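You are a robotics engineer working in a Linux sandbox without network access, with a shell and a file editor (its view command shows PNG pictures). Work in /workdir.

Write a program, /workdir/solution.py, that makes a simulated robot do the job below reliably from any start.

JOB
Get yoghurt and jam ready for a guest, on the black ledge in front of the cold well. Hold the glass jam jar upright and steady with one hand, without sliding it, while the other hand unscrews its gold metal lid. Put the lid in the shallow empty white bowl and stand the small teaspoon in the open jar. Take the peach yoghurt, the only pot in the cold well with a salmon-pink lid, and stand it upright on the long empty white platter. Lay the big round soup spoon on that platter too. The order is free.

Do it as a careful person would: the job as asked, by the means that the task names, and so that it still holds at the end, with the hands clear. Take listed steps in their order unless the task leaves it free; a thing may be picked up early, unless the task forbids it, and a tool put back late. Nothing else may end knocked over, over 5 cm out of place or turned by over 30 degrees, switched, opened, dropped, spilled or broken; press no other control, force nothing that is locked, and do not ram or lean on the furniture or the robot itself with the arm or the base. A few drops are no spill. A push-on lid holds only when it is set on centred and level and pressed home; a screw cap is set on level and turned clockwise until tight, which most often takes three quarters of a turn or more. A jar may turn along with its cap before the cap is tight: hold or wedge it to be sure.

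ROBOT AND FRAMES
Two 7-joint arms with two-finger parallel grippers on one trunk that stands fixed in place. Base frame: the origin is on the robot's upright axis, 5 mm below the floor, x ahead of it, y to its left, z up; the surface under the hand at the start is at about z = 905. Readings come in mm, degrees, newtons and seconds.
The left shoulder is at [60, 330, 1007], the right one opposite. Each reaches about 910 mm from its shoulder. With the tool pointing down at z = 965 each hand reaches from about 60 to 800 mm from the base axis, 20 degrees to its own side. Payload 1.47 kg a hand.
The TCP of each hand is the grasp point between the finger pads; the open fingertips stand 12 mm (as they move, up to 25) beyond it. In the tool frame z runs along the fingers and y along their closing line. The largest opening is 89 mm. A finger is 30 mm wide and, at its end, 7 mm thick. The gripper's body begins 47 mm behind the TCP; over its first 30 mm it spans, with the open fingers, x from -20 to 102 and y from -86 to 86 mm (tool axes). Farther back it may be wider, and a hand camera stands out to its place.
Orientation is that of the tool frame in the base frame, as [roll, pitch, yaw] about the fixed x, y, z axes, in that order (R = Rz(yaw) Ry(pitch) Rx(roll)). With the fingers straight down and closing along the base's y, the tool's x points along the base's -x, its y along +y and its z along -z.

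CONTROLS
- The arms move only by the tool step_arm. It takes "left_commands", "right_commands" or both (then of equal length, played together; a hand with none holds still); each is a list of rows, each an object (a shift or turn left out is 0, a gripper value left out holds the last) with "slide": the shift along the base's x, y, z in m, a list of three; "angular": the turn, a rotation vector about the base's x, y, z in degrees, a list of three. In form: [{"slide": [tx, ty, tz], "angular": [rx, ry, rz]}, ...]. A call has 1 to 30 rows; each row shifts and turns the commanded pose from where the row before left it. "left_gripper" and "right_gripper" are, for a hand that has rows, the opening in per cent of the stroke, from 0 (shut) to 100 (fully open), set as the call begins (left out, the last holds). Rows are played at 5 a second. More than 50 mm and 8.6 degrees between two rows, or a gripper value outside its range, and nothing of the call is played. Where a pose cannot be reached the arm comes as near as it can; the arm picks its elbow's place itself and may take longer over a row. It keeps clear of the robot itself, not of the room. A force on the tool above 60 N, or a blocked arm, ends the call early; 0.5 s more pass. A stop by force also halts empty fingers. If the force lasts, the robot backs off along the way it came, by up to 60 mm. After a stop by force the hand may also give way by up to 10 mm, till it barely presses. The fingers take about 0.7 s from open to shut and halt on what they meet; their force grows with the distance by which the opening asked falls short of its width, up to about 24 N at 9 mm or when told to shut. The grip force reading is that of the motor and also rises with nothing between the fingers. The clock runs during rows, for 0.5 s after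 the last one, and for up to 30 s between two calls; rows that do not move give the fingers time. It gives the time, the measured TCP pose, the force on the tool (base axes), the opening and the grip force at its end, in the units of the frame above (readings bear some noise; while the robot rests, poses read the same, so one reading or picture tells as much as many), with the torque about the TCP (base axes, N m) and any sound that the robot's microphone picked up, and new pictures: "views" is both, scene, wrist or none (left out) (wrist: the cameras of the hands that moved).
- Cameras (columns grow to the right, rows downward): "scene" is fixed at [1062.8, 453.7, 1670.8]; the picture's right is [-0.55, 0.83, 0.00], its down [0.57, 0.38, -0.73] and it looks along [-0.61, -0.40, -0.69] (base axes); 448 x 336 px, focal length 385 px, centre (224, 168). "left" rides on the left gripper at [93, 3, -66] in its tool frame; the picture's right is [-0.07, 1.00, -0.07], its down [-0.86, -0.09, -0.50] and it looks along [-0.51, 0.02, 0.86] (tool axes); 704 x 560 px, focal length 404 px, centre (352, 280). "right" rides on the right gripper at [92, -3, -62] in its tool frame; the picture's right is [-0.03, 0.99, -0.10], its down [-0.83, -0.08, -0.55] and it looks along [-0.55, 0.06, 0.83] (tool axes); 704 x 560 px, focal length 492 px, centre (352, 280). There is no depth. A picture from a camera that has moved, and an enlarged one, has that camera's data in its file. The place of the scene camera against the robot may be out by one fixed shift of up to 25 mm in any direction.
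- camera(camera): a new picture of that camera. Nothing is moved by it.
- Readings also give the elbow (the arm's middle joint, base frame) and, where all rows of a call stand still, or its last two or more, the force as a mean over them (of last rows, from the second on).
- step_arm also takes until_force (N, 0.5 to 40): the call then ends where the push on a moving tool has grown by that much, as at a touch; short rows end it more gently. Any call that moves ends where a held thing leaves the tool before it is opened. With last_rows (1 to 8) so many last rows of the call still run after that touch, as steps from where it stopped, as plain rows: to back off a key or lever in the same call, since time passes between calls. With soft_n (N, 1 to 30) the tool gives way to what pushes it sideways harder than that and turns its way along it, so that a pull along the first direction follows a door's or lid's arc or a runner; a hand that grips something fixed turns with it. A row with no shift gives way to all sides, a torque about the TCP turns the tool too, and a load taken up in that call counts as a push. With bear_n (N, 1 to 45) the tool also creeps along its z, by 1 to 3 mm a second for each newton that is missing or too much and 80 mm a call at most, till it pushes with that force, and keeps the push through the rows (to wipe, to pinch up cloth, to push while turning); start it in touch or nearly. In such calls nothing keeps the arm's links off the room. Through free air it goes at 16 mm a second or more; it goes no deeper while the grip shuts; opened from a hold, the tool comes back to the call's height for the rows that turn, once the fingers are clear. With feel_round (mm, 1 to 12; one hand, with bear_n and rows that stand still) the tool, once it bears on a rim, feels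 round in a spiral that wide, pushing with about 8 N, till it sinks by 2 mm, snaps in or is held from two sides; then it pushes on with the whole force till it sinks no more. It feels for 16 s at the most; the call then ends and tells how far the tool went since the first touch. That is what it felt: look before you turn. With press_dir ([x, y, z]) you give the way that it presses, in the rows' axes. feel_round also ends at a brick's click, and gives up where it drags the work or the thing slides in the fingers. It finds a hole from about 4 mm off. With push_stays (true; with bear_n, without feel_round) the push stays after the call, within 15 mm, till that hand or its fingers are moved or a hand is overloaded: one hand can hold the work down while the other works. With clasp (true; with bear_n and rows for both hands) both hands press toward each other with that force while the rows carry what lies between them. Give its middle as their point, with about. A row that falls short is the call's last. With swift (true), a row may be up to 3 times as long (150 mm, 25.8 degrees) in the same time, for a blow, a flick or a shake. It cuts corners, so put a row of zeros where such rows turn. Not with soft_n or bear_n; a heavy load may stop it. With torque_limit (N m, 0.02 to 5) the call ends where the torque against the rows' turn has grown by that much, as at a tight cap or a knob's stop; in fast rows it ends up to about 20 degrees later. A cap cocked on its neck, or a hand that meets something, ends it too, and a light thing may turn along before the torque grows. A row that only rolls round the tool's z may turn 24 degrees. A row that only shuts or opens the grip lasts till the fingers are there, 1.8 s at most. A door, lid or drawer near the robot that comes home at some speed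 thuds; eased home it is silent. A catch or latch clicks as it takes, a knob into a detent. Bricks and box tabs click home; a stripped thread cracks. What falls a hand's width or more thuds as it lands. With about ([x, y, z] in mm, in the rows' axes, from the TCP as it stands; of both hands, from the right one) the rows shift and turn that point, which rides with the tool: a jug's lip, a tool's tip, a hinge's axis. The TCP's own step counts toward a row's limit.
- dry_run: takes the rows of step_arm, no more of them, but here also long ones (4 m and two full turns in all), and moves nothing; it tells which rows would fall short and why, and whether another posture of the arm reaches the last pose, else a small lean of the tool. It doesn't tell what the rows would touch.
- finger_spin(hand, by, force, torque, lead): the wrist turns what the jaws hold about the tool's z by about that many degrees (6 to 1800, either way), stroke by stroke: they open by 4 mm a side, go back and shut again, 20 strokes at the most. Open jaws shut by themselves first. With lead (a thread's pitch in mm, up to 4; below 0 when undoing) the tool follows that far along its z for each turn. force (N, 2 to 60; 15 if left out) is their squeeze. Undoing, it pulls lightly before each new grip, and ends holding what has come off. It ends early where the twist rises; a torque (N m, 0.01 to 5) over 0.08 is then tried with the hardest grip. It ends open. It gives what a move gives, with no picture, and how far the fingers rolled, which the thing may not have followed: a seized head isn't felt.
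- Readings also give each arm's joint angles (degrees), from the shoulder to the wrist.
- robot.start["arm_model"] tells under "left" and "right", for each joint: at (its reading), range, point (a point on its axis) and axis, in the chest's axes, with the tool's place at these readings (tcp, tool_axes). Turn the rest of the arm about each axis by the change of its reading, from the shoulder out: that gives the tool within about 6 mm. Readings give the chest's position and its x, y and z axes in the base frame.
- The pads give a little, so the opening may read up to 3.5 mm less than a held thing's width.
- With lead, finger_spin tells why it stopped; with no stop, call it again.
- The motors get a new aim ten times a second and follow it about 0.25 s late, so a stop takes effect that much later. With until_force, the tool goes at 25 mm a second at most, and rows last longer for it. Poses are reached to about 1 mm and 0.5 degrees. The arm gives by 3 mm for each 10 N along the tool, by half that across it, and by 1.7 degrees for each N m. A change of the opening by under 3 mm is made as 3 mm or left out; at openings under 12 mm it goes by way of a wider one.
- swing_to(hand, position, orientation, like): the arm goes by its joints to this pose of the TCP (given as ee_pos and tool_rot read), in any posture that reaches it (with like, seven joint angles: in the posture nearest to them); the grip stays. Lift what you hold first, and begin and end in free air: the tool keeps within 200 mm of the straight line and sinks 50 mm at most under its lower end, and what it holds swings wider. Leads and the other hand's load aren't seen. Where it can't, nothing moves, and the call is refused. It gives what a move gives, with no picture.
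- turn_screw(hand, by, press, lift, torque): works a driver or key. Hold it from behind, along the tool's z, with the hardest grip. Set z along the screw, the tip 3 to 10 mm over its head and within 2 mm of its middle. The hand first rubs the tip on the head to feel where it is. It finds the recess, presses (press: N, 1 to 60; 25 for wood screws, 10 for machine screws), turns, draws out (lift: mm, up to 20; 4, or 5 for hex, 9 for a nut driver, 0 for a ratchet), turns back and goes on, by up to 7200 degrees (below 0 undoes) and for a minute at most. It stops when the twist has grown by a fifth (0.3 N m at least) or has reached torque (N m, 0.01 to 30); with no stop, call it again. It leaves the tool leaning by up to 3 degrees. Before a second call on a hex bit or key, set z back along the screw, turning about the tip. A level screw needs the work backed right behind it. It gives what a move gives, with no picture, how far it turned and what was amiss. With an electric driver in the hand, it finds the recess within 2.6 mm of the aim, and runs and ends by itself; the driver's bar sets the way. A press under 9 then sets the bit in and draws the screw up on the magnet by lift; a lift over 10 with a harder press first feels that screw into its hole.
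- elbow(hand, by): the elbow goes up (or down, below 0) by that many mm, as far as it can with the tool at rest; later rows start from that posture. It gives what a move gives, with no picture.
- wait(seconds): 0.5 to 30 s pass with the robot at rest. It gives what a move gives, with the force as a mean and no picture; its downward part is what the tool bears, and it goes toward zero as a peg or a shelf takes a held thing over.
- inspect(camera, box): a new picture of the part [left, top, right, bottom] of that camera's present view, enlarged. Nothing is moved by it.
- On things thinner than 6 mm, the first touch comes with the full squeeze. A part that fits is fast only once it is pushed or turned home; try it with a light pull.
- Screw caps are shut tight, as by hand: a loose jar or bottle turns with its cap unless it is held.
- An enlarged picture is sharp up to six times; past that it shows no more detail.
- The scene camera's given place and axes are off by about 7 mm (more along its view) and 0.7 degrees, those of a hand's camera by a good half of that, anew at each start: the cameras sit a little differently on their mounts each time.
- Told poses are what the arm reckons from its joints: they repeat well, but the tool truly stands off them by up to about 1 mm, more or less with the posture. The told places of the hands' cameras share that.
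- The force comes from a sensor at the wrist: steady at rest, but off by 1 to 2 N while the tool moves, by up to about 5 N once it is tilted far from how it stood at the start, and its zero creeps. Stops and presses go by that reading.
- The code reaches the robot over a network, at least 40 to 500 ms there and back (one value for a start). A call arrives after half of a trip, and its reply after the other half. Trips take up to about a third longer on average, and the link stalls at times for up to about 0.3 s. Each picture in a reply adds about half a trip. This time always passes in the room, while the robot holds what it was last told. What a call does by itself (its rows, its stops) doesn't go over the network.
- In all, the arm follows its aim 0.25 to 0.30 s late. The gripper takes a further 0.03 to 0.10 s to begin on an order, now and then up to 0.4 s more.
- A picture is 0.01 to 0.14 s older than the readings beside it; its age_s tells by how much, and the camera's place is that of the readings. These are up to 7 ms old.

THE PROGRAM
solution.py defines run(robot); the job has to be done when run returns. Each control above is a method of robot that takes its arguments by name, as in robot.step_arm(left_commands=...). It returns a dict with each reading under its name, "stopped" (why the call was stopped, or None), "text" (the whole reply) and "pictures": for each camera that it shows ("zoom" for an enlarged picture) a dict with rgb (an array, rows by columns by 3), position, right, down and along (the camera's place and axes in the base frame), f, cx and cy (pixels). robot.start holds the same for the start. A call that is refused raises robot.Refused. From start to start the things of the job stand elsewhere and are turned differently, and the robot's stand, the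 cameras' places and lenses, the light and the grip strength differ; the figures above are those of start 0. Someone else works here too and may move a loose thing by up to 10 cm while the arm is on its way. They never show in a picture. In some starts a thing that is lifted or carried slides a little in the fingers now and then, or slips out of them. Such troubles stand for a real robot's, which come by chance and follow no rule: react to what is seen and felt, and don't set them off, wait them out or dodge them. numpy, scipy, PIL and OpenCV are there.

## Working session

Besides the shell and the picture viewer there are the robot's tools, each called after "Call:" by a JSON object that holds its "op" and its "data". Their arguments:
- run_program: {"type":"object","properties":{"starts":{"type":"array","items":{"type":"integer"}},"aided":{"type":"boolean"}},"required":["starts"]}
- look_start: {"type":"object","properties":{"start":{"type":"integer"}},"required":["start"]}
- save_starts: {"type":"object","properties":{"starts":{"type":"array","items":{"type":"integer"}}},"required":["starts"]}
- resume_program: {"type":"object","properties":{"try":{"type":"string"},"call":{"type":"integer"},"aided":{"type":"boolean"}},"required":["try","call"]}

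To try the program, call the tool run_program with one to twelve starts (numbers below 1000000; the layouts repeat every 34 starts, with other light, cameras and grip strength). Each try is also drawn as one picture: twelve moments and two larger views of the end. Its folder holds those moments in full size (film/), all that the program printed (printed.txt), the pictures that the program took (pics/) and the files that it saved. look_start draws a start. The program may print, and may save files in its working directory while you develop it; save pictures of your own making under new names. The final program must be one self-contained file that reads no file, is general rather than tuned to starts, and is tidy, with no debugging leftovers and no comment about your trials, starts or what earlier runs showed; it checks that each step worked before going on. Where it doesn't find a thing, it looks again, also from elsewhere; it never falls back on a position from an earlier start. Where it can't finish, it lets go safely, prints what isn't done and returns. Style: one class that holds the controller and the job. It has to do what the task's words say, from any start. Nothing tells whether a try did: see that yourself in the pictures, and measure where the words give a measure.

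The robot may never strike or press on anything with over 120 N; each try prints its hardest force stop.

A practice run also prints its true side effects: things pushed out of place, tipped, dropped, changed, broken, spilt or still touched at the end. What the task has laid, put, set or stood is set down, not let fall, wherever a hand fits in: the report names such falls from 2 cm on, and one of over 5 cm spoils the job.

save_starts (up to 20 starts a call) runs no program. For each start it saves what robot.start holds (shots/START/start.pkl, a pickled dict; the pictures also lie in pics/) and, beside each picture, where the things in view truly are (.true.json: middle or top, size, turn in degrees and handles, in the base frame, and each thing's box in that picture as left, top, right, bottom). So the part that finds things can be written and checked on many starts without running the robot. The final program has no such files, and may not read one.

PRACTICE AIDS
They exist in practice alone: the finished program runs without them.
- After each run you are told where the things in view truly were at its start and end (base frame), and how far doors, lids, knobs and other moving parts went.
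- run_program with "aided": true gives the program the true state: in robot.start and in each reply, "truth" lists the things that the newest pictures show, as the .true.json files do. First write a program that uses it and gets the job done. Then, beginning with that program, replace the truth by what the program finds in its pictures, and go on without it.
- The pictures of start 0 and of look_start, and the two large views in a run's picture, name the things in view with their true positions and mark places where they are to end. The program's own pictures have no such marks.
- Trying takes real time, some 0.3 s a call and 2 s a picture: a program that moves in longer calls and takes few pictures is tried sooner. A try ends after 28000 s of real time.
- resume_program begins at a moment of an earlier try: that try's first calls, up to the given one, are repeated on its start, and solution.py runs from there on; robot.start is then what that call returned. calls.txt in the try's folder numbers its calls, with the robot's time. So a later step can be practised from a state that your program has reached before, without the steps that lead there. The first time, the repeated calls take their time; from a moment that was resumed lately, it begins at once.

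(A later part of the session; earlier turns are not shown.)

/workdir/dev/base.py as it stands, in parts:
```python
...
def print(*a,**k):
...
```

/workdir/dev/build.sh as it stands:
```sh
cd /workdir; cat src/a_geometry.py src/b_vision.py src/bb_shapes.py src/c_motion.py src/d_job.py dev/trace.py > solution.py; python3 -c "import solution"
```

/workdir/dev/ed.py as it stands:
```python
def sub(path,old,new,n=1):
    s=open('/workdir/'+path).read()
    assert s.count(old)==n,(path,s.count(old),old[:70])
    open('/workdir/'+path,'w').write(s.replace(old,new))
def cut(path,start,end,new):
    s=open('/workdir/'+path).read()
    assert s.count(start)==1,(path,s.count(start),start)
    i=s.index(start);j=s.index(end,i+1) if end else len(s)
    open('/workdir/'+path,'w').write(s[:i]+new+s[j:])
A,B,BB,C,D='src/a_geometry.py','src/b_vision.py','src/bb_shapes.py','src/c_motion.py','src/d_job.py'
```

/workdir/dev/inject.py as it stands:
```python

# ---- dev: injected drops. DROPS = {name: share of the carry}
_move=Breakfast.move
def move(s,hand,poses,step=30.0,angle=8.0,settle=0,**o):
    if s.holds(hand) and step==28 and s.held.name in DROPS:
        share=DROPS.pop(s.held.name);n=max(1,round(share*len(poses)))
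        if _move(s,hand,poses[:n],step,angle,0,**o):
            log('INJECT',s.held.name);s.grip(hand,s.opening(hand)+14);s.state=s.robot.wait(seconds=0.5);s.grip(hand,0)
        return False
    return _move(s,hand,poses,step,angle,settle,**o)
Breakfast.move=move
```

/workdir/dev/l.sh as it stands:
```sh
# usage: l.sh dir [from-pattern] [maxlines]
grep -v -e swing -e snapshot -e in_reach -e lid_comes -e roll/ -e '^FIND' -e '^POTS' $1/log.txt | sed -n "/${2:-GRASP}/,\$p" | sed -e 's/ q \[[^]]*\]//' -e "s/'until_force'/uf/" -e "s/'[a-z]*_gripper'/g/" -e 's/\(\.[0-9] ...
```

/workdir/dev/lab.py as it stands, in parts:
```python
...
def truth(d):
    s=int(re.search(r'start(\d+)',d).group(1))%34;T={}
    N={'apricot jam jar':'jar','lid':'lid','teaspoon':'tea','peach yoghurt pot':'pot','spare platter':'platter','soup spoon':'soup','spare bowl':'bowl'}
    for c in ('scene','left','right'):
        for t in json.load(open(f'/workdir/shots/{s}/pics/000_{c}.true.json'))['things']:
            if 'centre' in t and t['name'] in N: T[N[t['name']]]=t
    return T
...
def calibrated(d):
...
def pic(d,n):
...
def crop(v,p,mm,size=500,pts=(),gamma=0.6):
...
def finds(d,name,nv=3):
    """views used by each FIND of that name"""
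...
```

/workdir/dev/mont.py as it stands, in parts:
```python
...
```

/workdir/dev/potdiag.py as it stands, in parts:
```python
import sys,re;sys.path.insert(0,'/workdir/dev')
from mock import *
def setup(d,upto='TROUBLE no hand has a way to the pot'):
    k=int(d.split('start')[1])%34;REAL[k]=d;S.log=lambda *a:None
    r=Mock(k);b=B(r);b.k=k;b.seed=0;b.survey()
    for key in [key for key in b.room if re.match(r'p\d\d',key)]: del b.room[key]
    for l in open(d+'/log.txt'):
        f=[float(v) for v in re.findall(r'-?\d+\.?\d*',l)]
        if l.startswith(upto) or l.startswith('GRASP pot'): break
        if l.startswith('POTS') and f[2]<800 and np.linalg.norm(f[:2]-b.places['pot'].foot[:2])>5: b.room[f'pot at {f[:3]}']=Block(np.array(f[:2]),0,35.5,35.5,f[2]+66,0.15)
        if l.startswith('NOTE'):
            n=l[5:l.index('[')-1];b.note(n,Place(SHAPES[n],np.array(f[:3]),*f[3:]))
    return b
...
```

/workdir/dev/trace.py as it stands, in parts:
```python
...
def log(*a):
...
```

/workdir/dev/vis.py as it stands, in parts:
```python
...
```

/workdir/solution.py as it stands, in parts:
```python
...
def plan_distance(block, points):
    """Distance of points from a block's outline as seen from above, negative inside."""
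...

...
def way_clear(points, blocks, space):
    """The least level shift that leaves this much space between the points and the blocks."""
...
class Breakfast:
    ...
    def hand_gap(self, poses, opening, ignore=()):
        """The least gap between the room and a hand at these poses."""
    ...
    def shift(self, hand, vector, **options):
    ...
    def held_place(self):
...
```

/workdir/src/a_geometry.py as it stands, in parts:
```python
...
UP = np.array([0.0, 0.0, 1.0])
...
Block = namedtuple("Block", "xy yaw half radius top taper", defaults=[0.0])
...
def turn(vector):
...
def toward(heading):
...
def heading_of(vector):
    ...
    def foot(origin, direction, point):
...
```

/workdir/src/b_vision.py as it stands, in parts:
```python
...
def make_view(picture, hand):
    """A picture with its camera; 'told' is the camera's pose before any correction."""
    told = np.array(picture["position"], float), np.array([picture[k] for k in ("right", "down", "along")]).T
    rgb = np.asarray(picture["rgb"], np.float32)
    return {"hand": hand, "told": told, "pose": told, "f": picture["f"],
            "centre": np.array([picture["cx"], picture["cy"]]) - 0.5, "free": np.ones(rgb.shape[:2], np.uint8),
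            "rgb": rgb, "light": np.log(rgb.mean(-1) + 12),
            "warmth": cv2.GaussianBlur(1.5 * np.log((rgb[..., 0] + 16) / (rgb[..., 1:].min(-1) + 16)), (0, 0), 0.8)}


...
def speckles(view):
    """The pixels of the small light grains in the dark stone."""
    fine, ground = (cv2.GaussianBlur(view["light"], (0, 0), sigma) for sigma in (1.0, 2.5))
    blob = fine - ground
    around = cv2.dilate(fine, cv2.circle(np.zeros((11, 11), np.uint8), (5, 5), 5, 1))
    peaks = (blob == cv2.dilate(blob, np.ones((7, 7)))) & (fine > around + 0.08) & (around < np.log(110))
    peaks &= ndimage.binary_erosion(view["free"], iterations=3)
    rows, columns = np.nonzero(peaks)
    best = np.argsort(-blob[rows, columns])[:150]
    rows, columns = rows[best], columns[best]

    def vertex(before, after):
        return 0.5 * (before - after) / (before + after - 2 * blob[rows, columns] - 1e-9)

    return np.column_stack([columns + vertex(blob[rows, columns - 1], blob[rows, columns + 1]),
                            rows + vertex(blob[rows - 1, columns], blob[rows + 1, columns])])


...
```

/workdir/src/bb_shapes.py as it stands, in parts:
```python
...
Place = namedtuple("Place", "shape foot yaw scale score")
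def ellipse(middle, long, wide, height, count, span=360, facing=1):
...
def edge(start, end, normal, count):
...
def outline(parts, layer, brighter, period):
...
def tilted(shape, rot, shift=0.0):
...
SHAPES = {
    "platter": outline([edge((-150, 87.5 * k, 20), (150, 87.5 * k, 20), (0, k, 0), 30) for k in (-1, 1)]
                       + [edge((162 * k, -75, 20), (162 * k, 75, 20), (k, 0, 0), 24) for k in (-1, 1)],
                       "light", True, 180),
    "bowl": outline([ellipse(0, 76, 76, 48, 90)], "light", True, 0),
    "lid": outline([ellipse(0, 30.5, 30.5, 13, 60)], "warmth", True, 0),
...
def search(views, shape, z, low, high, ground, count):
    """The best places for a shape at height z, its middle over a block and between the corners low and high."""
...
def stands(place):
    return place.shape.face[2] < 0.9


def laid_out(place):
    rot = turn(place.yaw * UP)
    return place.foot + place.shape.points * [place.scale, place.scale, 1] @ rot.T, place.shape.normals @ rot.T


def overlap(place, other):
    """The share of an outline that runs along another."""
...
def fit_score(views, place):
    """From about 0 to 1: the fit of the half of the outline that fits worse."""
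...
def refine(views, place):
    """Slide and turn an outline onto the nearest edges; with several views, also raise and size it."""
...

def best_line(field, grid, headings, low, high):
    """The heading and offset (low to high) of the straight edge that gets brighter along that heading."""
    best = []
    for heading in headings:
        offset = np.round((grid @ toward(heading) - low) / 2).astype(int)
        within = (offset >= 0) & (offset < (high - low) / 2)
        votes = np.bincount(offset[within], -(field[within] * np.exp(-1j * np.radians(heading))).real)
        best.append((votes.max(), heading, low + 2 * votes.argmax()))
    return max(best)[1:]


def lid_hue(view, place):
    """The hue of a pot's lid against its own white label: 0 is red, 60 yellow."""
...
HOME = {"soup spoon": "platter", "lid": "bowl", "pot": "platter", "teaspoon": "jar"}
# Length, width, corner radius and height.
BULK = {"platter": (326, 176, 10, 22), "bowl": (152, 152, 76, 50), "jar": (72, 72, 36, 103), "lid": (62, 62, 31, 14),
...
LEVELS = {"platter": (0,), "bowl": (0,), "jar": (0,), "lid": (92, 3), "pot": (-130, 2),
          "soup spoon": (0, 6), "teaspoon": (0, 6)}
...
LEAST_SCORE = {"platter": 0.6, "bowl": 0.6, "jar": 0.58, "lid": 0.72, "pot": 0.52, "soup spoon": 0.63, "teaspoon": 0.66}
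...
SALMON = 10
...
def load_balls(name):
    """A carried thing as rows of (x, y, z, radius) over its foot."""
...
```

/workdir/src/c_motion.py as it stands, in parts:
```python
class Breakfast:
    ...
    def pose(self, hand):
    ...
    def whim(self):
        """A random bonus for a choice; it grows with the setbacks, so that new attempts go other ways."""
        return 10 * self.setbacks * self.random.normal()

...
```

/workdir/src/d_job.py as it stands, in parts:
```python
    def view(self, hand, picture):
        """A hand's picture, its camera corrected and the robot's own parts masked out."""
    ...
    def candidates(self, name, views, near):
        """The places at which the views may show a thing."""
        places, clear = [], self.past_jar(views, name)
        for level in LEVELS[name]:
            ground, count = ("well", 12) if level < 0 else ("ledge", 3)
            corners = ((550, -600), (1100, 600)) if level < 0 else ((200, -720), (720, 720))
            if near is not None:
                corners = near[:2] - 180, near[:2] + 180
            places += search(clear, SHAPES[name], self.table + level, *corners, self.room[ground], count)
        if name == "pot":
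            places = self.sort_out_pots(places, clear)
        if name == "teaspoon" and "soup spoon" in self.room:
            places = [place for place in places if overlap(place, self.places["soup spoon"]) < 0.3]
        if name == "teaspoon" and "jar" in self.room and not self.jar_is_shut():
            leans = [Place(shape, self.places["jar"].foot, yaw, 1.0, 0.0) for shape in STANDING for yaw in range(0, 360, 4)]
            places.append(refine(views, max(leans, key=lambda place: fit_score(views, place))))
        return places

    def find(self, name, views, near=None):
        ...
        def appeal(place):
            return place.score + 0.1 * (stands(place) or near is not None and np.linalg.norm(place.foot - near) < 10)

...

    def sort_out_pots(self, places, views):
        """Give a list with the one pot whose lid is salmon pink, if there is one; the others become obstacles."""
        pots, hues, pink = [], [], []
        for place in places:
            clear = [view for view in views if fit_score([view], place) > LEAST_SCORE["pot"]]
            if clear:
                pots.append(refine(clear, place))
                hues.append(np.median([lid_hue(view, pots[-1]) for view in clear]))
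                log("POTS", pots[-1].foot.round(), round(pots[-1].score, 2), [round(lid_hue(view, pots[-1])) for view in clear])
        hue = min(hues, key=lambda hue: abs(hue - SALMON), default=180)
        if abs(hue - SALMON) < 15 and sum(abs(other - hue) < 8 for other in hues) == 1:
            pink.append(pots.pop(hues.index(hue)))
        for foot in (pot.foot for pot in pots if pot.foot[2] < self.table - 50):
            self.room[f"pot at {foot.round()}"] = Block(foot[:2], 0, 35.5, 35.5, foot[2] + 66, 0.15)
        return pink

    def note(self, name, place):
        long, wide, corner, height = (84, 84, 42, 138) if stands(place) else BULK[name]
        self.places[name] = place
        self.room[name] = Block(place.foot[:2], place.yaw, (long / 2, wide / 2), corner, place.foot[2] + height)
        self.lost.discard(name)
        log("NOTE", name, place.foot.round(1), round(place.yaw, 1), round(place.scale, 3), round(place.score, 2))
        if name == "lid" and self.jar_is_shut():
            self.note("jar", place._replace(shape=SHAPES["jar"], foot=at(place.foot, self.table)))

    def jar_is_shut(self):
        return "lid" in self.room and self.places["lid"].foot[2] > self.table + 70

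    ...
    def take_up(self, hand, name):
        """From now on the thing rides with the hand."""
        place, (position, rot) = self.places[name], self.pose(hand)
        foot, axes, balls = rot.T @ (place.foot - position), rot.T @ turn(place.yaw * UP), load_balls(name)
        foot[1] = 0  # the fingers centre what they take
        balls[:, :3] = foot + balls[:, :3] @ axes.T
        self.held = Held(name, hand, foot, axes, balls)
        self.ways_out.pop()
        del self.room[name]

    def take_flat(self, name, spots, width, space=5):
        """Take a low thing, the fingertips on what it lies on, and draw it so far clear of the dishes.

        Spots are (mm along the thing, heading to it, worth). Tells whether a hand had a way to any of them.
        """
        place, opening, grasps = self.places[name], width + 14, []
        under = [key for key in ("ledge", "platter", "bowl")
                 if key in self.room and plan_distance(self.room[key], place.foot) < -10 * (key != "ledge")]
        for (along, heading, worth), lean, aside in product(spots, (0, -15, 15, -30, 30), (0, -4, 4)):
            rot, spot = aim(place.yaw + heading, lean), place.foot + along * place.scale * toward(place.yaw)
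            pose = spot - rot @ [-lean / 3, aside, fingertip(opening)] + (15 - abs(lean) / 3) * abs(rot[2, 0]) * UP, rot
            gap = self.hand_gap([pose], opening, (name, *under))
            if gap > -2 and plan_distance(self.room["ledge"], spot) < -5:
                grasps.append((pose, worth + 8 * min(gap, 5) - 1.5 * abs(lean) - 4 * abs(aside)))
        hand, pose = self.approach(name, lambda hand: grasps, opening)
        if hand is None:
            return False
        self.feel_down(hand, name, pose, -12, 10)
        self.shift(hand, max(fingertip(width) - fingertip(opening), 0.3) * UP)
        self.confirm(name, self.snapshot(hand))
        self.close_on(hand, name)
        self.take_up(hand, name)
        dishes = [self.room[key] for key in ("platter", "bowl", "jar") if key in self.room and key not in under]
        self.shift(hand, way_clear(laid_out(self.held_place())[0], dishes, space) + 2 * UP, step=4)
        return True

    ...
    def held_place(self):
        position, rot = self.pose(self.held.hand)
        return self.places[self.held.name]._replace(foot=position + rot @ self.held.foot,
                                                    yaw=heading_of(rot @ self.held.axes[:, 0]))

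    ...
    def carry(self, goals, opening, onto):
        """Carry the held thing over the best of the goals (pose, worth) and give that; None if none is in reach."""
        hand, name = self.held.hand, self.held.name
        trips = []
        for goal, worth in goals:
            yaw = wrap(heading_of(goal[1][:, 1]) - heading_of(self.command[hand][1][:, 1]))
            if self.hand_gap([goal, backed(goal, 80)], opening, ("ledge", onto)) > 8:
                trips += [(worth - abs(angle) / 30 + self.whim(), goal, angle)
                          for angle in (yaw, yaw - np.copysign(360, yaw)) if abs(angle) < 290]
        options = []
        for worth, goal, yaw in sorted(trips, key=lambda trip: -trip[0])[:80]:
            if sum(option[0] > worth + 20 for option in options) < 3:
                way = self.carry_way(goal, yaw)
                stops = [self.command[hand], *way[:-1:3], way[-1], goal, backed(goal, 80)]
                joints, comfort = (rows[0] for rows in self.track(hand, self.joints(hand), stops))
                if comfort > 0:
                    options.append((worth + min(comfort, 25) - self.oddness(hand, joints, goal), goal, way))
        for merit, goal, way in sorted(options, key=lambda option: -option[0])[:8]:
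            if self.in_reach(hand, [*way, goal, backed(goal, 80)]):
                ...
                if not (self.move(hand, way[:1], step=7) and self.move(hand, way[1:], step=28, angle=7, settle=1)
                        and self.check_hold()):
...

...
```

```bash
cd /workdir && cat > /tmp/e.py <<'E'
import sys; sys.path.insert(0,'/workdir/dev')
from ed import *
s=open(D).read();i=s.index('    def sort_out_pots');j=s.index('    def note(self')
open(D,'w').write(s[:i]+'''    def sort_out_pots(self, places, views):
        """Give a list with the one pot whose lid is salmon pink, if there is one; the others become obstacles."""
        pots, hues = [], []
        for place in sorted(places, key=lambda place: place.score):
            clear = [view for view in views if fit_score([view], place) > LEAST_SCORE["pot"]]
            if not clear:
                continue
            pot = refine(clear, place)
            log("POTS", pot.foot.round(), round(pot.score, 2), [round(lid_hue(view, pot)) for view in clear])
            if pot.foot[2] < self.table - 50:
                self.forget_pots_at(pot.foot, 15)
                self.room[f"pot at {pot.foot}"] = Block(pot.foot[:2], 0, 35.5, 35.5, pot.foot[2] + 66, 0.15)
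            if pot.score > 0.6:
                pots.append(pot)
                hues.append(np.median([lid_hue(view, pot) for view in clear]))
        hue = min(hues, key=lambda hue: abs(hue - SALMON), default=180)
        if not abs(hue - SALMON) < 15 or sum(abs(other - hue) < 8 for other in hues) > 1:
            return []
        pink = pots[hues.index(hue)]
        self.forget_pots_at(pink.foot, 66)
        return [pink]

    def forget_pots_at(self, point, within):
        self.room = {name: block for name, block in self.room.items()
                     if not (name.startswith("pot at") and np.linalg.norm(block.xy - point[:2]) < within)}

'''+s[j:])
E
python3 /tmp/e.py; sh dev/build.sh; W=170 sh dev/l.sh runs/023_start110 "GRASP soup" 62 | grep -v -e 'INHAND' -e approach/grip; grep '^FIND soup' runs/023_start110/log.txt | cut -c1-330 | head -5
```

```text
GRASP soup spoon right [334.9 -35.4 926.5] 88 0 [ 8. -0.  7.]
CONFIRM soup spoon [ 0.9 -0.7 -0. ] 0.0 0.92 seen 0.89
NOTE soup spoon [336.  -28.  901.5] 268.5 1.00 0.76
42 take_flat/feel_down/move r 1  t 80.0 [335.9,-36.3,1026.6] [180,0,88] F [0.1,0.3,0.3] w 22.0 0.1   
43 take_flat/feel_down/move r 16 {uf: 3} t 84.0 [335.8,-36.0,948.2] [180,0,88] F [0.3,0.3,0.4] w 22.0 0.0   
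      TRUE soup [352,8,909] -92.0 4 [898.0,920.0] [[353.0,33.0,909.0]]
44 take_flat/feel_down/move r 7 {uf: 3} t 85.9 [336.2,-35.5,941.9] [180,0,88] F [0.3,0.3,0.4] w 22.0 0.1  stopped in row 5 (right hand): the force on the tool changed by 
      TRUE soup [353,10,909] -92.0 3 [899.0,920.0] [[353.0,34.0,909.0]]
FELT soup spoon 15.4
TROUBLE the right hand met something on its way to the soup spoon
45 serve/back_out/move r 9  t 88.5 [335.0,-36.3,1026.5] [-180,0,89] F [0.1,0.4,0.2] w 22.0 0.2   
NOTE soup spoon [352.    8.8 900.6] 268.2 1.00 0.95
56 approach/park/grip r 1 {g: 100.0} t 107.3 [270.2,-560.4,1181.5] [180,-10,-45] F [0.3,-0.1,0.3] w 88.4 0.0   
GRASP soup spoon left [3.51e+02 8.00e-01 9.25e+02] 88 0 [ 8. -0.  7.]
CONFIRM soup spoon [-0.4 -0.9  0. ] 0.1 0.94 seen 1.0
NOTE soup spoon [351.6   7.9 900.6] 268.3 1.00 0.91
63 take_flat/feel_down/move l 1  t 118.5 [351.1,0.5,1025.7] [180,0,88] F [-0.1,0.2,0.1] w 22.0 0.1   
64 take_flat/feel_down/move l 16 {uf: 3} t 122.6 [351.4,0.4,946.9] [180,0,88] F [0.0,0.3,-0.1] w 22.0 0.1   
65 take_flat/feel_down/move l 7 {uf: 3} t 124.9 [351.3,0.7,930.5] [180,0,88] F [-0.1,0.2,0.0] w 22.0 0.0   
66 take_flat/feel_down/move l 17 {uf: 3} t 127.2 [351.7,0.3,925.1] [-180,0,88] F [0.2,0.2,0.3] w 22.0 0.0  stopped in row 8 (left hand): the force on the tool changed by 
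FELT soup spoon -0.4
67 take_flat/shift/move l 1  t 128.3 [351.7,0.3,925.2] [180,0,88] F [0.2,0.2,-0.1] w 22.0 0.1   
CONFIRM soup spoon [ 0.2 -0.3 -0. ] -0.1 0.61 seen 0.52
70 take_flat/close_on/grip l 1 {g: 0.0} t 131.6 [351.7,0.3,925.2] [180,0,88] F [0.2,0.1,-0.1] w 6.8 23.2   
71 take_flat/shift/move l 1  t 132.7 [351.5,0.2,927.2] [180,0,88] F [-0.1,0.2,-0.5] w 6.8 23.5   
      TRUE soup [353,10,911] -91.0 3 [901.0,922.0] [[353.0,34.0,911.0]]
CARRY soup spoon left 30 3 [463.  57. 930.] -95 top 68
73 deliver/carry/move l 6  t 135.2 [351.5,0.5,965.1] [180,0,88] F [0.3,0.2,-0.6] w 6.8 23.1   
      TRUE soup [352,10,949] -91.0 3 [939.0,960.0] [[353.0,35.0,949.0]]
74 deliver/carry/move l 30  t 140.8 [423.4,37.1,970.2] [180,0,-30] F [0.2,0.0,-0.3] w 0.0 20.0  stopped in row 25 (left hand): the held thing left the tool; the commanded
      TRUE soup [415,30,918] 165.0 7 [897.0,939.0] [[439.0,24.0,920.0]]
TROUBLE the soup spoon didn't get to the platter
SLIPPED soup spoon [430.  33. 946.]
101 sweep/park/grip l 1 {g: 100.0} t 182.8 [269.9,559.7,1181.6] [180,-10,45] F [0.0,0.4,-0.5] w 88.8 0.1   
TROUBLE the soup spoon is not to be seen
TROUBLE the soup spoon is not to be seen
TROUBLE the soup spoon is not to be seen
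JARPLAN 4 [(112,'left',-42),(108,'left',-36),(92,'left',-30)]
205 open_jar/shift/move l 14 {uf: 4} t 363.6 [408.8,-232.2,966.8] [-179,-80,-43] F [-0.7,-0.3,0.2] w 88.8 0.1   
CONFIRM lid [ 1.2 -0.6 -0. ] 0.0 0.99 seen 1.0
NOTE lid [ 469.1 -285.9  993.6] 0.0 0.99 0.99
NOTE jar [ 469.1 -285.9  901.7] 0.0 0.99 0.99
209 open_jar/reach_in/move l 18 {uf: 4} t 372.1 [464.7,-281.9,953.8] [-179,-80,-43] F [-0.9,-0.1,0.2] w 88.8 0.0   
CONFIRM lid [-0.4  0.2 -0. ] -0.0 0.84 seen 0.33
212 open_jar/close_on/grip l 1 {g: 0.0} t 375.4 [464.6,-281.9,953.9] [-179,-80,-43] F [-0.7,-0.7,0.4] w 69.9 24.1   
213 open_jar/reach_in/move r 11 {uf: 4} t 378.4 [468.9,-286.6,1013.7] [-180,0,-42] F [0.4,0.3,-0.4] w 88.4 0.0   
214 open_jar/unscrew/grip r 1 {g: 82.02} t 379.7 [468.9,-286.6,1013.8] [-180,0,-42] F [0.6,0.2,-0.3] w 72.4 0.1   
215 open_jar/unscrew/move r 8  t 382.2 [468.9,-286.5,1013.8] [-180,0,-82] F [0.7,0.3,-0.4] w 72.4 0.1   
216 unscrew/close_on/grip r 1 {g: 0.0} t 384.0 [469.1,-286.4,1013.9] [-180,0,-82] F [-0.3,0.3,-0.4] w 61.2 23.8   
217 open_jar/unscrew/move r 7  t 386.2 [468.9,-286.6,1013.9] [180,0,-74] F [0.3,0.5,-0.5] w 61.2 24.7   
      TRUE lid [469,-287,1000] 13.0 0 [993.0,1007.0] 
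218 open_jar/unscrew/move r 11  t 389.3 [468.9,-286.5,1014.8] [-180,0,-2] F [0.9,0.4,-0.3] w 61.2 24.1   
      TRUE lid [469,-286,1001] 85.0 0 [994.0,1008.0] 
219 open_jar/unscrew/move r 6  t 391.4 [468.6,-286.6,1017.0] [-180,0,-2] F [1.6,0.0,-5.3] w 61.2 24.0   
      TRUE jar [469,-287,954] -24.0 0 [902.0,1005.0] 
FIND soup spoon 11 [([335.0, -27.0, 901.0], 268, 0.94), ([323.0, -306.0, 899.0], 96, 0.47), ([377.0, 7.0, 902.0], 253, 0.37), ([335.0, -28.0, 902.0], 268, 0.92), ([323.0, -307.0, 904.0], 94, 0.44), ([377.0, 7.0, 905.0], 254, 0.39)]
FIND soup spoon 3 [([352.0, 9.0, 900.0], 268, 0.94), ([391.0, 46.0, 901.0], 258, 0.42), ([379.0, -81.0, 902.0], 93, 0.39), ([352.0, 9.0, 901.0], 268, 0.95), ([390.0, 45.0, 906.0], 258, 0.42), ([389.0, -57.0, 907.0], 277, 0.36)]
FIND soup spoon 3 [([396.0, 123.0, 902.0], 269, 0.38), ([387.0, -59.0, 903.0], 278, 0.37), ([554.0, -75.0, 902.0], 254, 0.31), ([413.0, 29.0, 903.0], 164, 0.45), ([385.0, -57.0, 907.0], 280, 0.39), ([564.0, 83.0, 908.0], 95, 0.34)]
FIND soup spoon 9 [([321.0, -307.0, 899.0], 92, 0.38), ([564.0, 83.0, 903.0], 98, 0.37), ([496.0, -570.0, 902.0], 53, 0.37), ([413.0, 30.0, 903.0], 165, 0.46), ([549.0, -68.0, 907.0], 254, 0.38), ([387.0, -54.0, 907.0], 278, 0.36)]
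FIND soup spoon 3 [([401.0, 124.0, 904.0], 262, 0.39), ([387.0, -59.0, 903.0], 278, 0.39), ([549.0, -75.0, 901.0], 258, 0.35), ([413.0, 29.0, 903.0], 164, 0.49), ([395.0, 124.0, 909.0], 270, 0.39), ([389.0, -55.0, 908.0], 276, 0.36)]
```

```bash
cd /workdir && cat > /tmp/e.py <<'E'
import sys; sys.path.insert(0,'/workdir/dev')
from ed import *
sub(BB,'''def best_line(''','''def propped(views, place):
    """The best fit near a place for a long thing that may lie aslant on a rim."""
    shapes = [tilted(place.shape, turn([0, pitch, 0])) for pitch in range(-24, 25, 6)]
    return max((refine(views, place._replace(shape=shape, foot=place.foot + rise * UP))
                for shape in shapes for rise in (0, 6)), key=lambda place: place.score + place.shape.face[2])


def best_line(''')
sub(BB,"return place.shape.face[2] < 0.9","return place.shape.face[2] < 0.6")
E
python3 /tmp/e.py; cat > /tmp/a.py <<'E'
exec(open('/workdir/dev/lab.py').read())
d='runs/023_start110';calibrated(d);F=finds(d,'soup spoon');ims=[]
G=Block(np.array([450.,0]),0,(400,2000),0,900)
for ns in F[:3]:
    V=[pic(d,n) for n in ns];t=time.time();P=[]
    for lv in (0,6,16,28):
        P+=[(p,propped(V,p)) for p in search(V,SHAPES['soup spoon'],901.7+lv,(250,-150),(610,210),G,3)]
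    P.sort(key=lambda a:-a[1].score)
    print([(b.foot.round().astype(int).tolist(),round(np.degrees(np.arcsin(b.shape.face[0]))),round(a.score,2),round(b.score,2)) for a,b in P[:7]],time.time()-t)
p=P[0][1]
cv2.imwrite('/tmp/o.png',np.hstack([crop(v,p.foot,110,450,[laid_out(p)[0]]) for v in V]))
E
python3 /tmp/a.py
```

```text
[([352, 9, 900], 0, 0.94, 0.95), ([352, 9, 900], 0, 0.95, 0.94), ([352, 8, 901], 0, 0.67, 0.94), ([351, -1, 929], 6, 0.5, 0.52), ([390, 46, 904], 0, 0.41, 0.43), ([390, 46, 902], 0, 0.42, 0.42), ([378, -82, 906], 6, 0.38, 0.41)] 3.1169698238372803
[([413, 31, 911], 6, 0.62, 0.66), ([414, 30, 909], 6, 0.46, 0.65), ([410, 35, 922], 6, 0.43, 0.56), ([372, -23, 931], -6, 0.38, 0.43), ([387, -56, 908], 0, 0.37, 0.4), ([385, -55, 908], 0, 0.4, 0.4), ([553, -74, 903], 0, 0.32, 0.4)] 2.6926817893981934
[([413, 31, 910], 6, 0.58, 0.64), ([414, 30, 908], 6, 0.45, 0.63), ([378, -50, 901], 0, 0.4, 0.44), ([548, -73, 902], 0, 0.35, 0.39), ([395, 123, 909], 0, 0.36, 0.39), ([394, 123, 910], 0, 0.4, 0.39), ([560, -72, 938], 6, 0.36, 0.38)] 2.567878007888794
```

View /tmp/o.png

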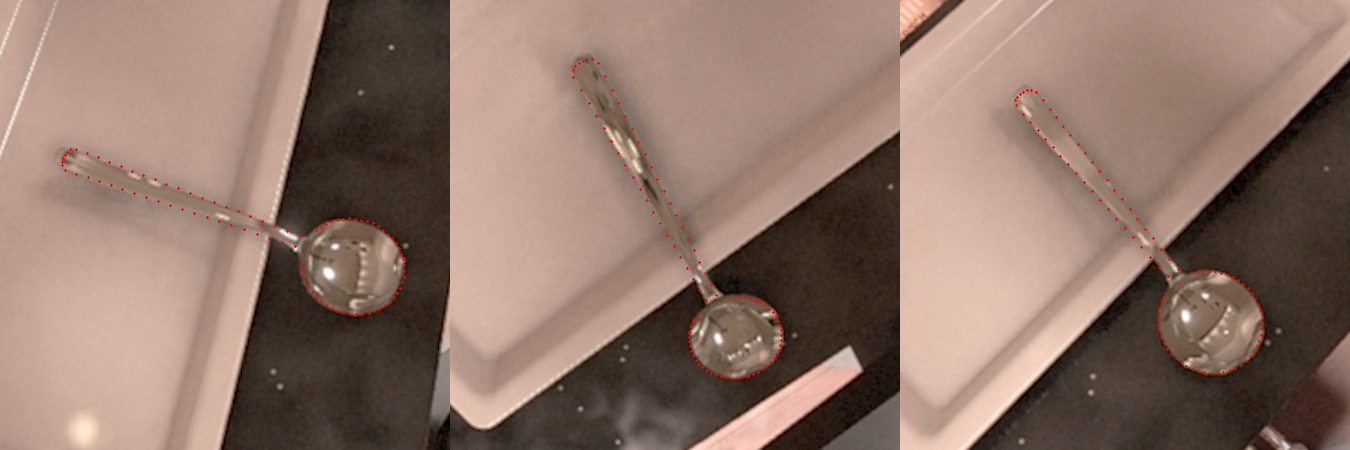

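```bash
cd /workdir && cat > /tmp/a.py <<'E'
exec(open('/workdir/dev/lab.py').read())
def so(length, scoop, width, height,we,wn,wm,zm):
    end, neck = 4 - length / 2, length / 2 - scoop - 4;mid=(end+neck)/2
    butt = ellipse(end, -4, we, 2.5, 6, 120, facing=-1)
    K=[(end,we,2.5),(mid,wm,zm),(neck,wn,.9*height)]
    sides = [edge(np.multiply(a,[1,k,1]),np.multiply(b,[1,k,1]), (0, k, 0), 10) for k in (-1, 1) for a,b in zip(K,K[1:])]
    head = ellipse((length - scoop) / 2, scoop / 2, width / 2, 0.8 * height, 46, 320)
    return outline([butt, *sides, head], "light", False, 360)
C=[]
for d in sorted(glob.glob('runs/023*')):
    if '110' in d: continue
    calibrated(d);F=finds(d,'soup spoon')
    l=[l for l in open(d+'/log.txt') if l.startswith('NOTE soup')][-1];f=[float(v) for v in re.findall(r'-?\d+\.?\d*',l)]
    C.append(([pic(d,n) for n in F[-1]],f))
def ev(*a):
    S=so(177,48,47,18,*a);return np.array([refine(V,Place(S,np.array(f[:3]),f[3],f[4],0)).score for V,f in C])
x=np.array([177/28,177/60,4.64,9.35]);b=ev(*x);print(x,b.round(2).tolist())
for it in range(4):
    for i,st in enumerate([.4,.3,.3,1.5]):
        for sg in (-1,1):
            y=x.copy();y[i]+=sg*st;s=ev(*y)
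            if s.mean()>b.mean(): x,b=y,s
print(x,b.round(2).tolist())
E
python3 /tmp/a.py
```

```text
[6.3 3.  4.6 9.3] [0.57, 0.67, 0.76, 0.76, 0.69, 0.67, 0.66, 0.73, 0.77, 0.68, 0.79]
[5.1 2.4 4.  6.3] [0.58, 0.68, 0.75, 0.76, 0.75, 0.7, 0.68, 0.77, 0.79, 0.71, 0.81]
```

```bash
cd /workdir && cat > /tmp/a.py <<'E'
exec(open('/workdir/dev/lab.py').read())
def so(length, scoop, width, height,a,b):
    end, neck = 4 - length / 2, length / 2 - scoop - 4
    butt = ellipse(end, -4, length / a, 2.5, 6, 120, facing=-1)
    sides = [edge((end, k * length / a, 2.5), (neck, k * length / b, (0.9 if a==28 else .8) * height), (0, k, 0), 20) for k in (-1, 1)]
    head = ellipse((length - scoop) / 2, scoop / 2, width / 2, 0.8 * height, 46, 320)
    return outline([butt, *sides, head], "light", False, 360)
C={'plat':[],'soup':[],'tea':[],'fsoup':[],'ftea':[]}
num=lambda l:[float(v) for v in re.findall(r'-?\d+\.?\d*',l)]
for d in sorted(glob.glob('runs/023*')):
    V=calibrated(d)[0];F=finds(d,'soup spoon');L=open(d+'/log.txt').read().split('\n')
    if '110' not in d: C['plat'].append(([pic(d,n) for n in F[-1]],num([l for l in L if l.startswith('NOTE soup')][-1])))
    for k,n in (('soup','soup spoon'),('tea','teaspoon')):
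        C[k].append((V,num([l for l in L if l.startswith('NOTE '+n)][0])))
        f=num([l for l in L if l.startswith('FIND '+n)][0])[6:10];C['f'+k].append((V,f+[1]))
for tr in ('log','sqrt'):
    for L in C.values():
        for V,f in L:
            for v in V: v['light']=np.log(v['rgb'].mean(-1)+12) if tr=='log' else 0.25*np.sqrt(v['rgb'].mean(-1)+4)
    for a,b in ((28,60),(31,68),(33,72)):
        o=[]
        for k,L in C.items():
            S=so(*((140,46,29,14) if 'tea' in k else (177,48,47,18)),a,b)
            s=np.array([refine(V,Place(S,np.array(f[:3]),f[3],f[4],0)).score for V,f in L]);o.append(f"{k} {s.mean():.2f} {s.max() if k[0]=='f' else s.min():.2f}")
        print(tr,a,b,o)
E
python3 /tmp/a.py
```

```text
log 28 60 ['plat 0.71 0.58', 'soup 0.91 0.85', 'tea 0.91 0.87', 'fsoup 0.50 0.59', 'ftea 0.70 0.94']
log 31 68 ['plat 0.72 0.58', 'soup 0.91 0.85', 'tea 0.90 0.85', 'fsoup 0.51 0.61', 'ftea 0.70 0.93']
log 33 72 ['plat 0.73 0.58', 'soup 0.90 0.84', 'tea 0.90 0.85', 'fsoup 0.51 0.62', 'ftea 0.70 0.93']
sqrt 28 60 ['plat 0.74 0.60', 'soup 0.91 0.84', 'tea 0.90 0.87', 'fsoup 0.48 0.56', 'ftea 0.71 0.93']
sqrt 31 68 ['plat 0.74 0.59', 'soup 0.91 0.84', 'tea 0.90 0.85', 'fsoup 0.49 0.59', 'ftea 0.71 0.93']
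sqrt 33 72 ['plat 0.75 0.60', 'soup 0.90 0.85', 'tea 0.90 0.85', 'fsoup 0.49 0.59', 'ftea 0.71 0.93']
```

```bash
cd /workdir && cat > /tmp/e.py <<'E'
import sys; sys.path.insert(0,'/workdir/dev')
from ed import *
sub(B,'"light": np.log(rgb.mean(-1) + 12),','"light": 0.25 * np.sqrt(rgb.mean(-1) + 4),')
sub(B,'''(cv2.GaussianBlur(view["light"], (0, 0), sigma) for sigma in (1.0, 2.5))''','''(cv2.GaussianBlur(np.log(view["rgb"].mean(-1) + 12), (0, 0), sigma) for sigma in (1.0, 2.5))''')
sub(D,'''        for level in LEVELS[name]:
''','''        aslant = name in SPOONS and name in self.fallen
        for level in LEVELS[name] + (16, 28) * aslant:
''')
sub(D,'''        if name == "teaspoon" and "soup spoon" in self.room:
            places = [place for place in places if overlap(place, self.places["soup spoon"]) < 0.3]
''','''        if aslant:
            places = [propped(clear, place) for place in places]
        if name in SPOONS and SPOONS[name] in self.room:
            places = [place for place in places if overlap(place, self.places[SPOONS[name]]) < 0.3]
''')
sub(D,'''            return place.score + 0.1 * (stands(place) or near is not None and np.linalg.norm(place.foot - near) < 10)''',
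'''            expected = near is not None and np.linalg.norm(place.foot - near) < (90 if name in self.fallen else 10)
            return place.score + 0.1 * (expected or stands(place))''')
sub(BB,'''# Length, width, corner radius and height.''','''# For each spoon, the one for which it may be mistaken.
SPOONS = {"soup spoon": "teaspoon", "teaspoon": "soup spoon"}
# Length, width, corner radius and height.''')
sub(BB,'''def laid_out(place):''','''def axes_of(place):
    """The axes of a thing that lies level or dips along its length."""
    return turn(place.yaw * UP) @ turn([0, np.degrees(np.arcsin(place.shape.face[0])), 0])


def laid_out(place):''')
sub(D,"rot.T @ turn(place.yaw * UP), load_balls(name)","rot.T @ axes_of(place), load_balls(name)")
sub(D,"place.foot + along * place.scale * toward(place.yaw)","place.foot + along * place.scale * axes_of(place)[:, 0]")
sub(D,'''        position, rot = self.pose(self.held.hand)
        return self.places[self.held.name]._replace(foot=position + rot @ self.held.foot,
                                                    yaw=heading_of(rot @ self.held.axes[:, 0]))''',
'''        name, (position, rot) = self.held.name, self.pose(self.held.hand)
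        return self.places[name]._replace(shape=SHAPES[name], foot=position + rot @ self.held.foot,
                                          yaw=heading_of(rot @ self.held.axes[:, 0]))''')
sub(D,"worth - abs(angle) / 30 + self.whim()","worth - abs(angle) / 12 + self.whim()")
sub(C,"return 10 * self.setbacks * self.random.normal()","return 12 * max(self.setbacks - 1, 0) * self.random.normal()")
E
python3 /tmp/e.py; sh dev/build.sh; sed -n '/def take_flat/,/def take_spoon/p' src/d_job.py
```

```text
    def take_flat(self, name, spots, width, space=5):
        """Take a low thing, the fingertips on what it lies on, and draw it so far clear of the dishes.

        Spots are (mm along the thing, heading to it, worth). Tells whether a hand had a way to any of them.
        """
        place, opening, grasps = self.places[name], width + 14, []
        under = [key for key in ("ledge", "platter", "bowl")
                 if key in self.room and plan_distance(self.room[key], place.foot) < -10 * (key != "ledge")]
        for (along, heading, worth), lean, aside in product(spots, (0, -15, 15, -30, 30), (0, -4, 4)):
            rot, spot = aim(place.yaw + heading, lean), place.foot + along * place.scale * axes_of(place)[:, 0]
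            pose = spot - rot @ [-lean / 3, aside, fingertip(opening)] + (15 - abs(lean) / 3) * abs(rot[2, 0]) * UP, rot
            gap = self.hand_gap([pose], opening, (name, *under))
            if gap > -2 and plan_distance(self.room["ledge"], spot) < -5:
                grasps.append((pose, worth + 8 * min(gap, 5) - 1.5 * abs(lean) - 4 * abs(aside)))
        hand, pose = self.approach(name, lambda hand: grasps, opening)
        if hand is None:
            return False
        self.feel_down(hand, name, pose, -12, 10)
        self.shift(hand, max(fingertip(width) - fingertip(opening), 0.3) * UP)
        self.confirm(name, self.snapshot(hand))
        self.close_on(hand, name)
        self.take_up(hand, name)
        dishes = [self.room[key] for key in ("platter", "bowl", "jar") if key in self.room and key not in under]
        self.shift(hand, way_clear(laid_out(self.held_place())[0], dishes, space) + 2 * UP, step=4)
        return True

    def take_spoon(self, name, spots):
```

```bash
cd /workdir && cat > /tmp/e.py <<'E'
import sys; sys.path.insert(0,'/workdir/dev')
from ed import *
sub(D,'''        under = [key for key in ("ledge", "platter", "bowl")
                 if key in self.room and plan_distance(self.room[key], place.foot) < -10 * (key != "ledge")]
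''','')
sub(D,'''            gap = self.hand_gap([pose], opening, (name, *under))
            if gap > -2 and plan_distance(self.room["ledge"], spot) < -5:
                grasps.append((pose, worth + 8 * min(gap, 5) - 1.5 * abs(lean) - 4 * abs(aside)))
''','''            gap = self.hand_gap([pose], opening, (name, "ledge", *self.dishes_under(spot)))
            on_rim = sum(max(plan_distance(self.room[dish], spot) + 35, 0) for dish in self.dishes_under(spot))
            if gap > -2 and plan_distance(self.room["ledge"], spot) < -5:
                grasps.append((pose, worth + 8 * min(gap, 5) - 1.5 * abs(lean) - 4 * abs(aside) - 4 * on_rim))
''')
sub(D,'''        dishes = [self.room[key] for key in ("platter", "bowl", "jar") if key in self.room and key not in under]
        self.shift(hand, way_clear(laid_out(self.held_place())[0], dishes, space) + 2 * UP, step=4)
''','''        if place.foot[2] < self.table + 6 and not self.dishes_under(place.foot):
            dishes = [self.room[dish] for dish in ("platter", "bowl", "jar") if dish in self.room]
            self.shift(hand, way_clear(laid_out(self.held_place())[0], dishes, space) + 2 * UP, step=4)
''')
sub(D,'''    def take_flat(''','''    def dishes_under(self, point):
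        return [dish for dish in ("platter", "bowl") if dish in self.room and plan_distance(self.room[dish], point) < -10]

    def take_flat(''')
E
python3 /tmp/e.py; sh dev/build.sh; (echo 'DROPS={"soup spoon":0.55,"teaspoon":0.5}'; cat dev/inject.py) >> solution.py
```

```text
(no output)
```

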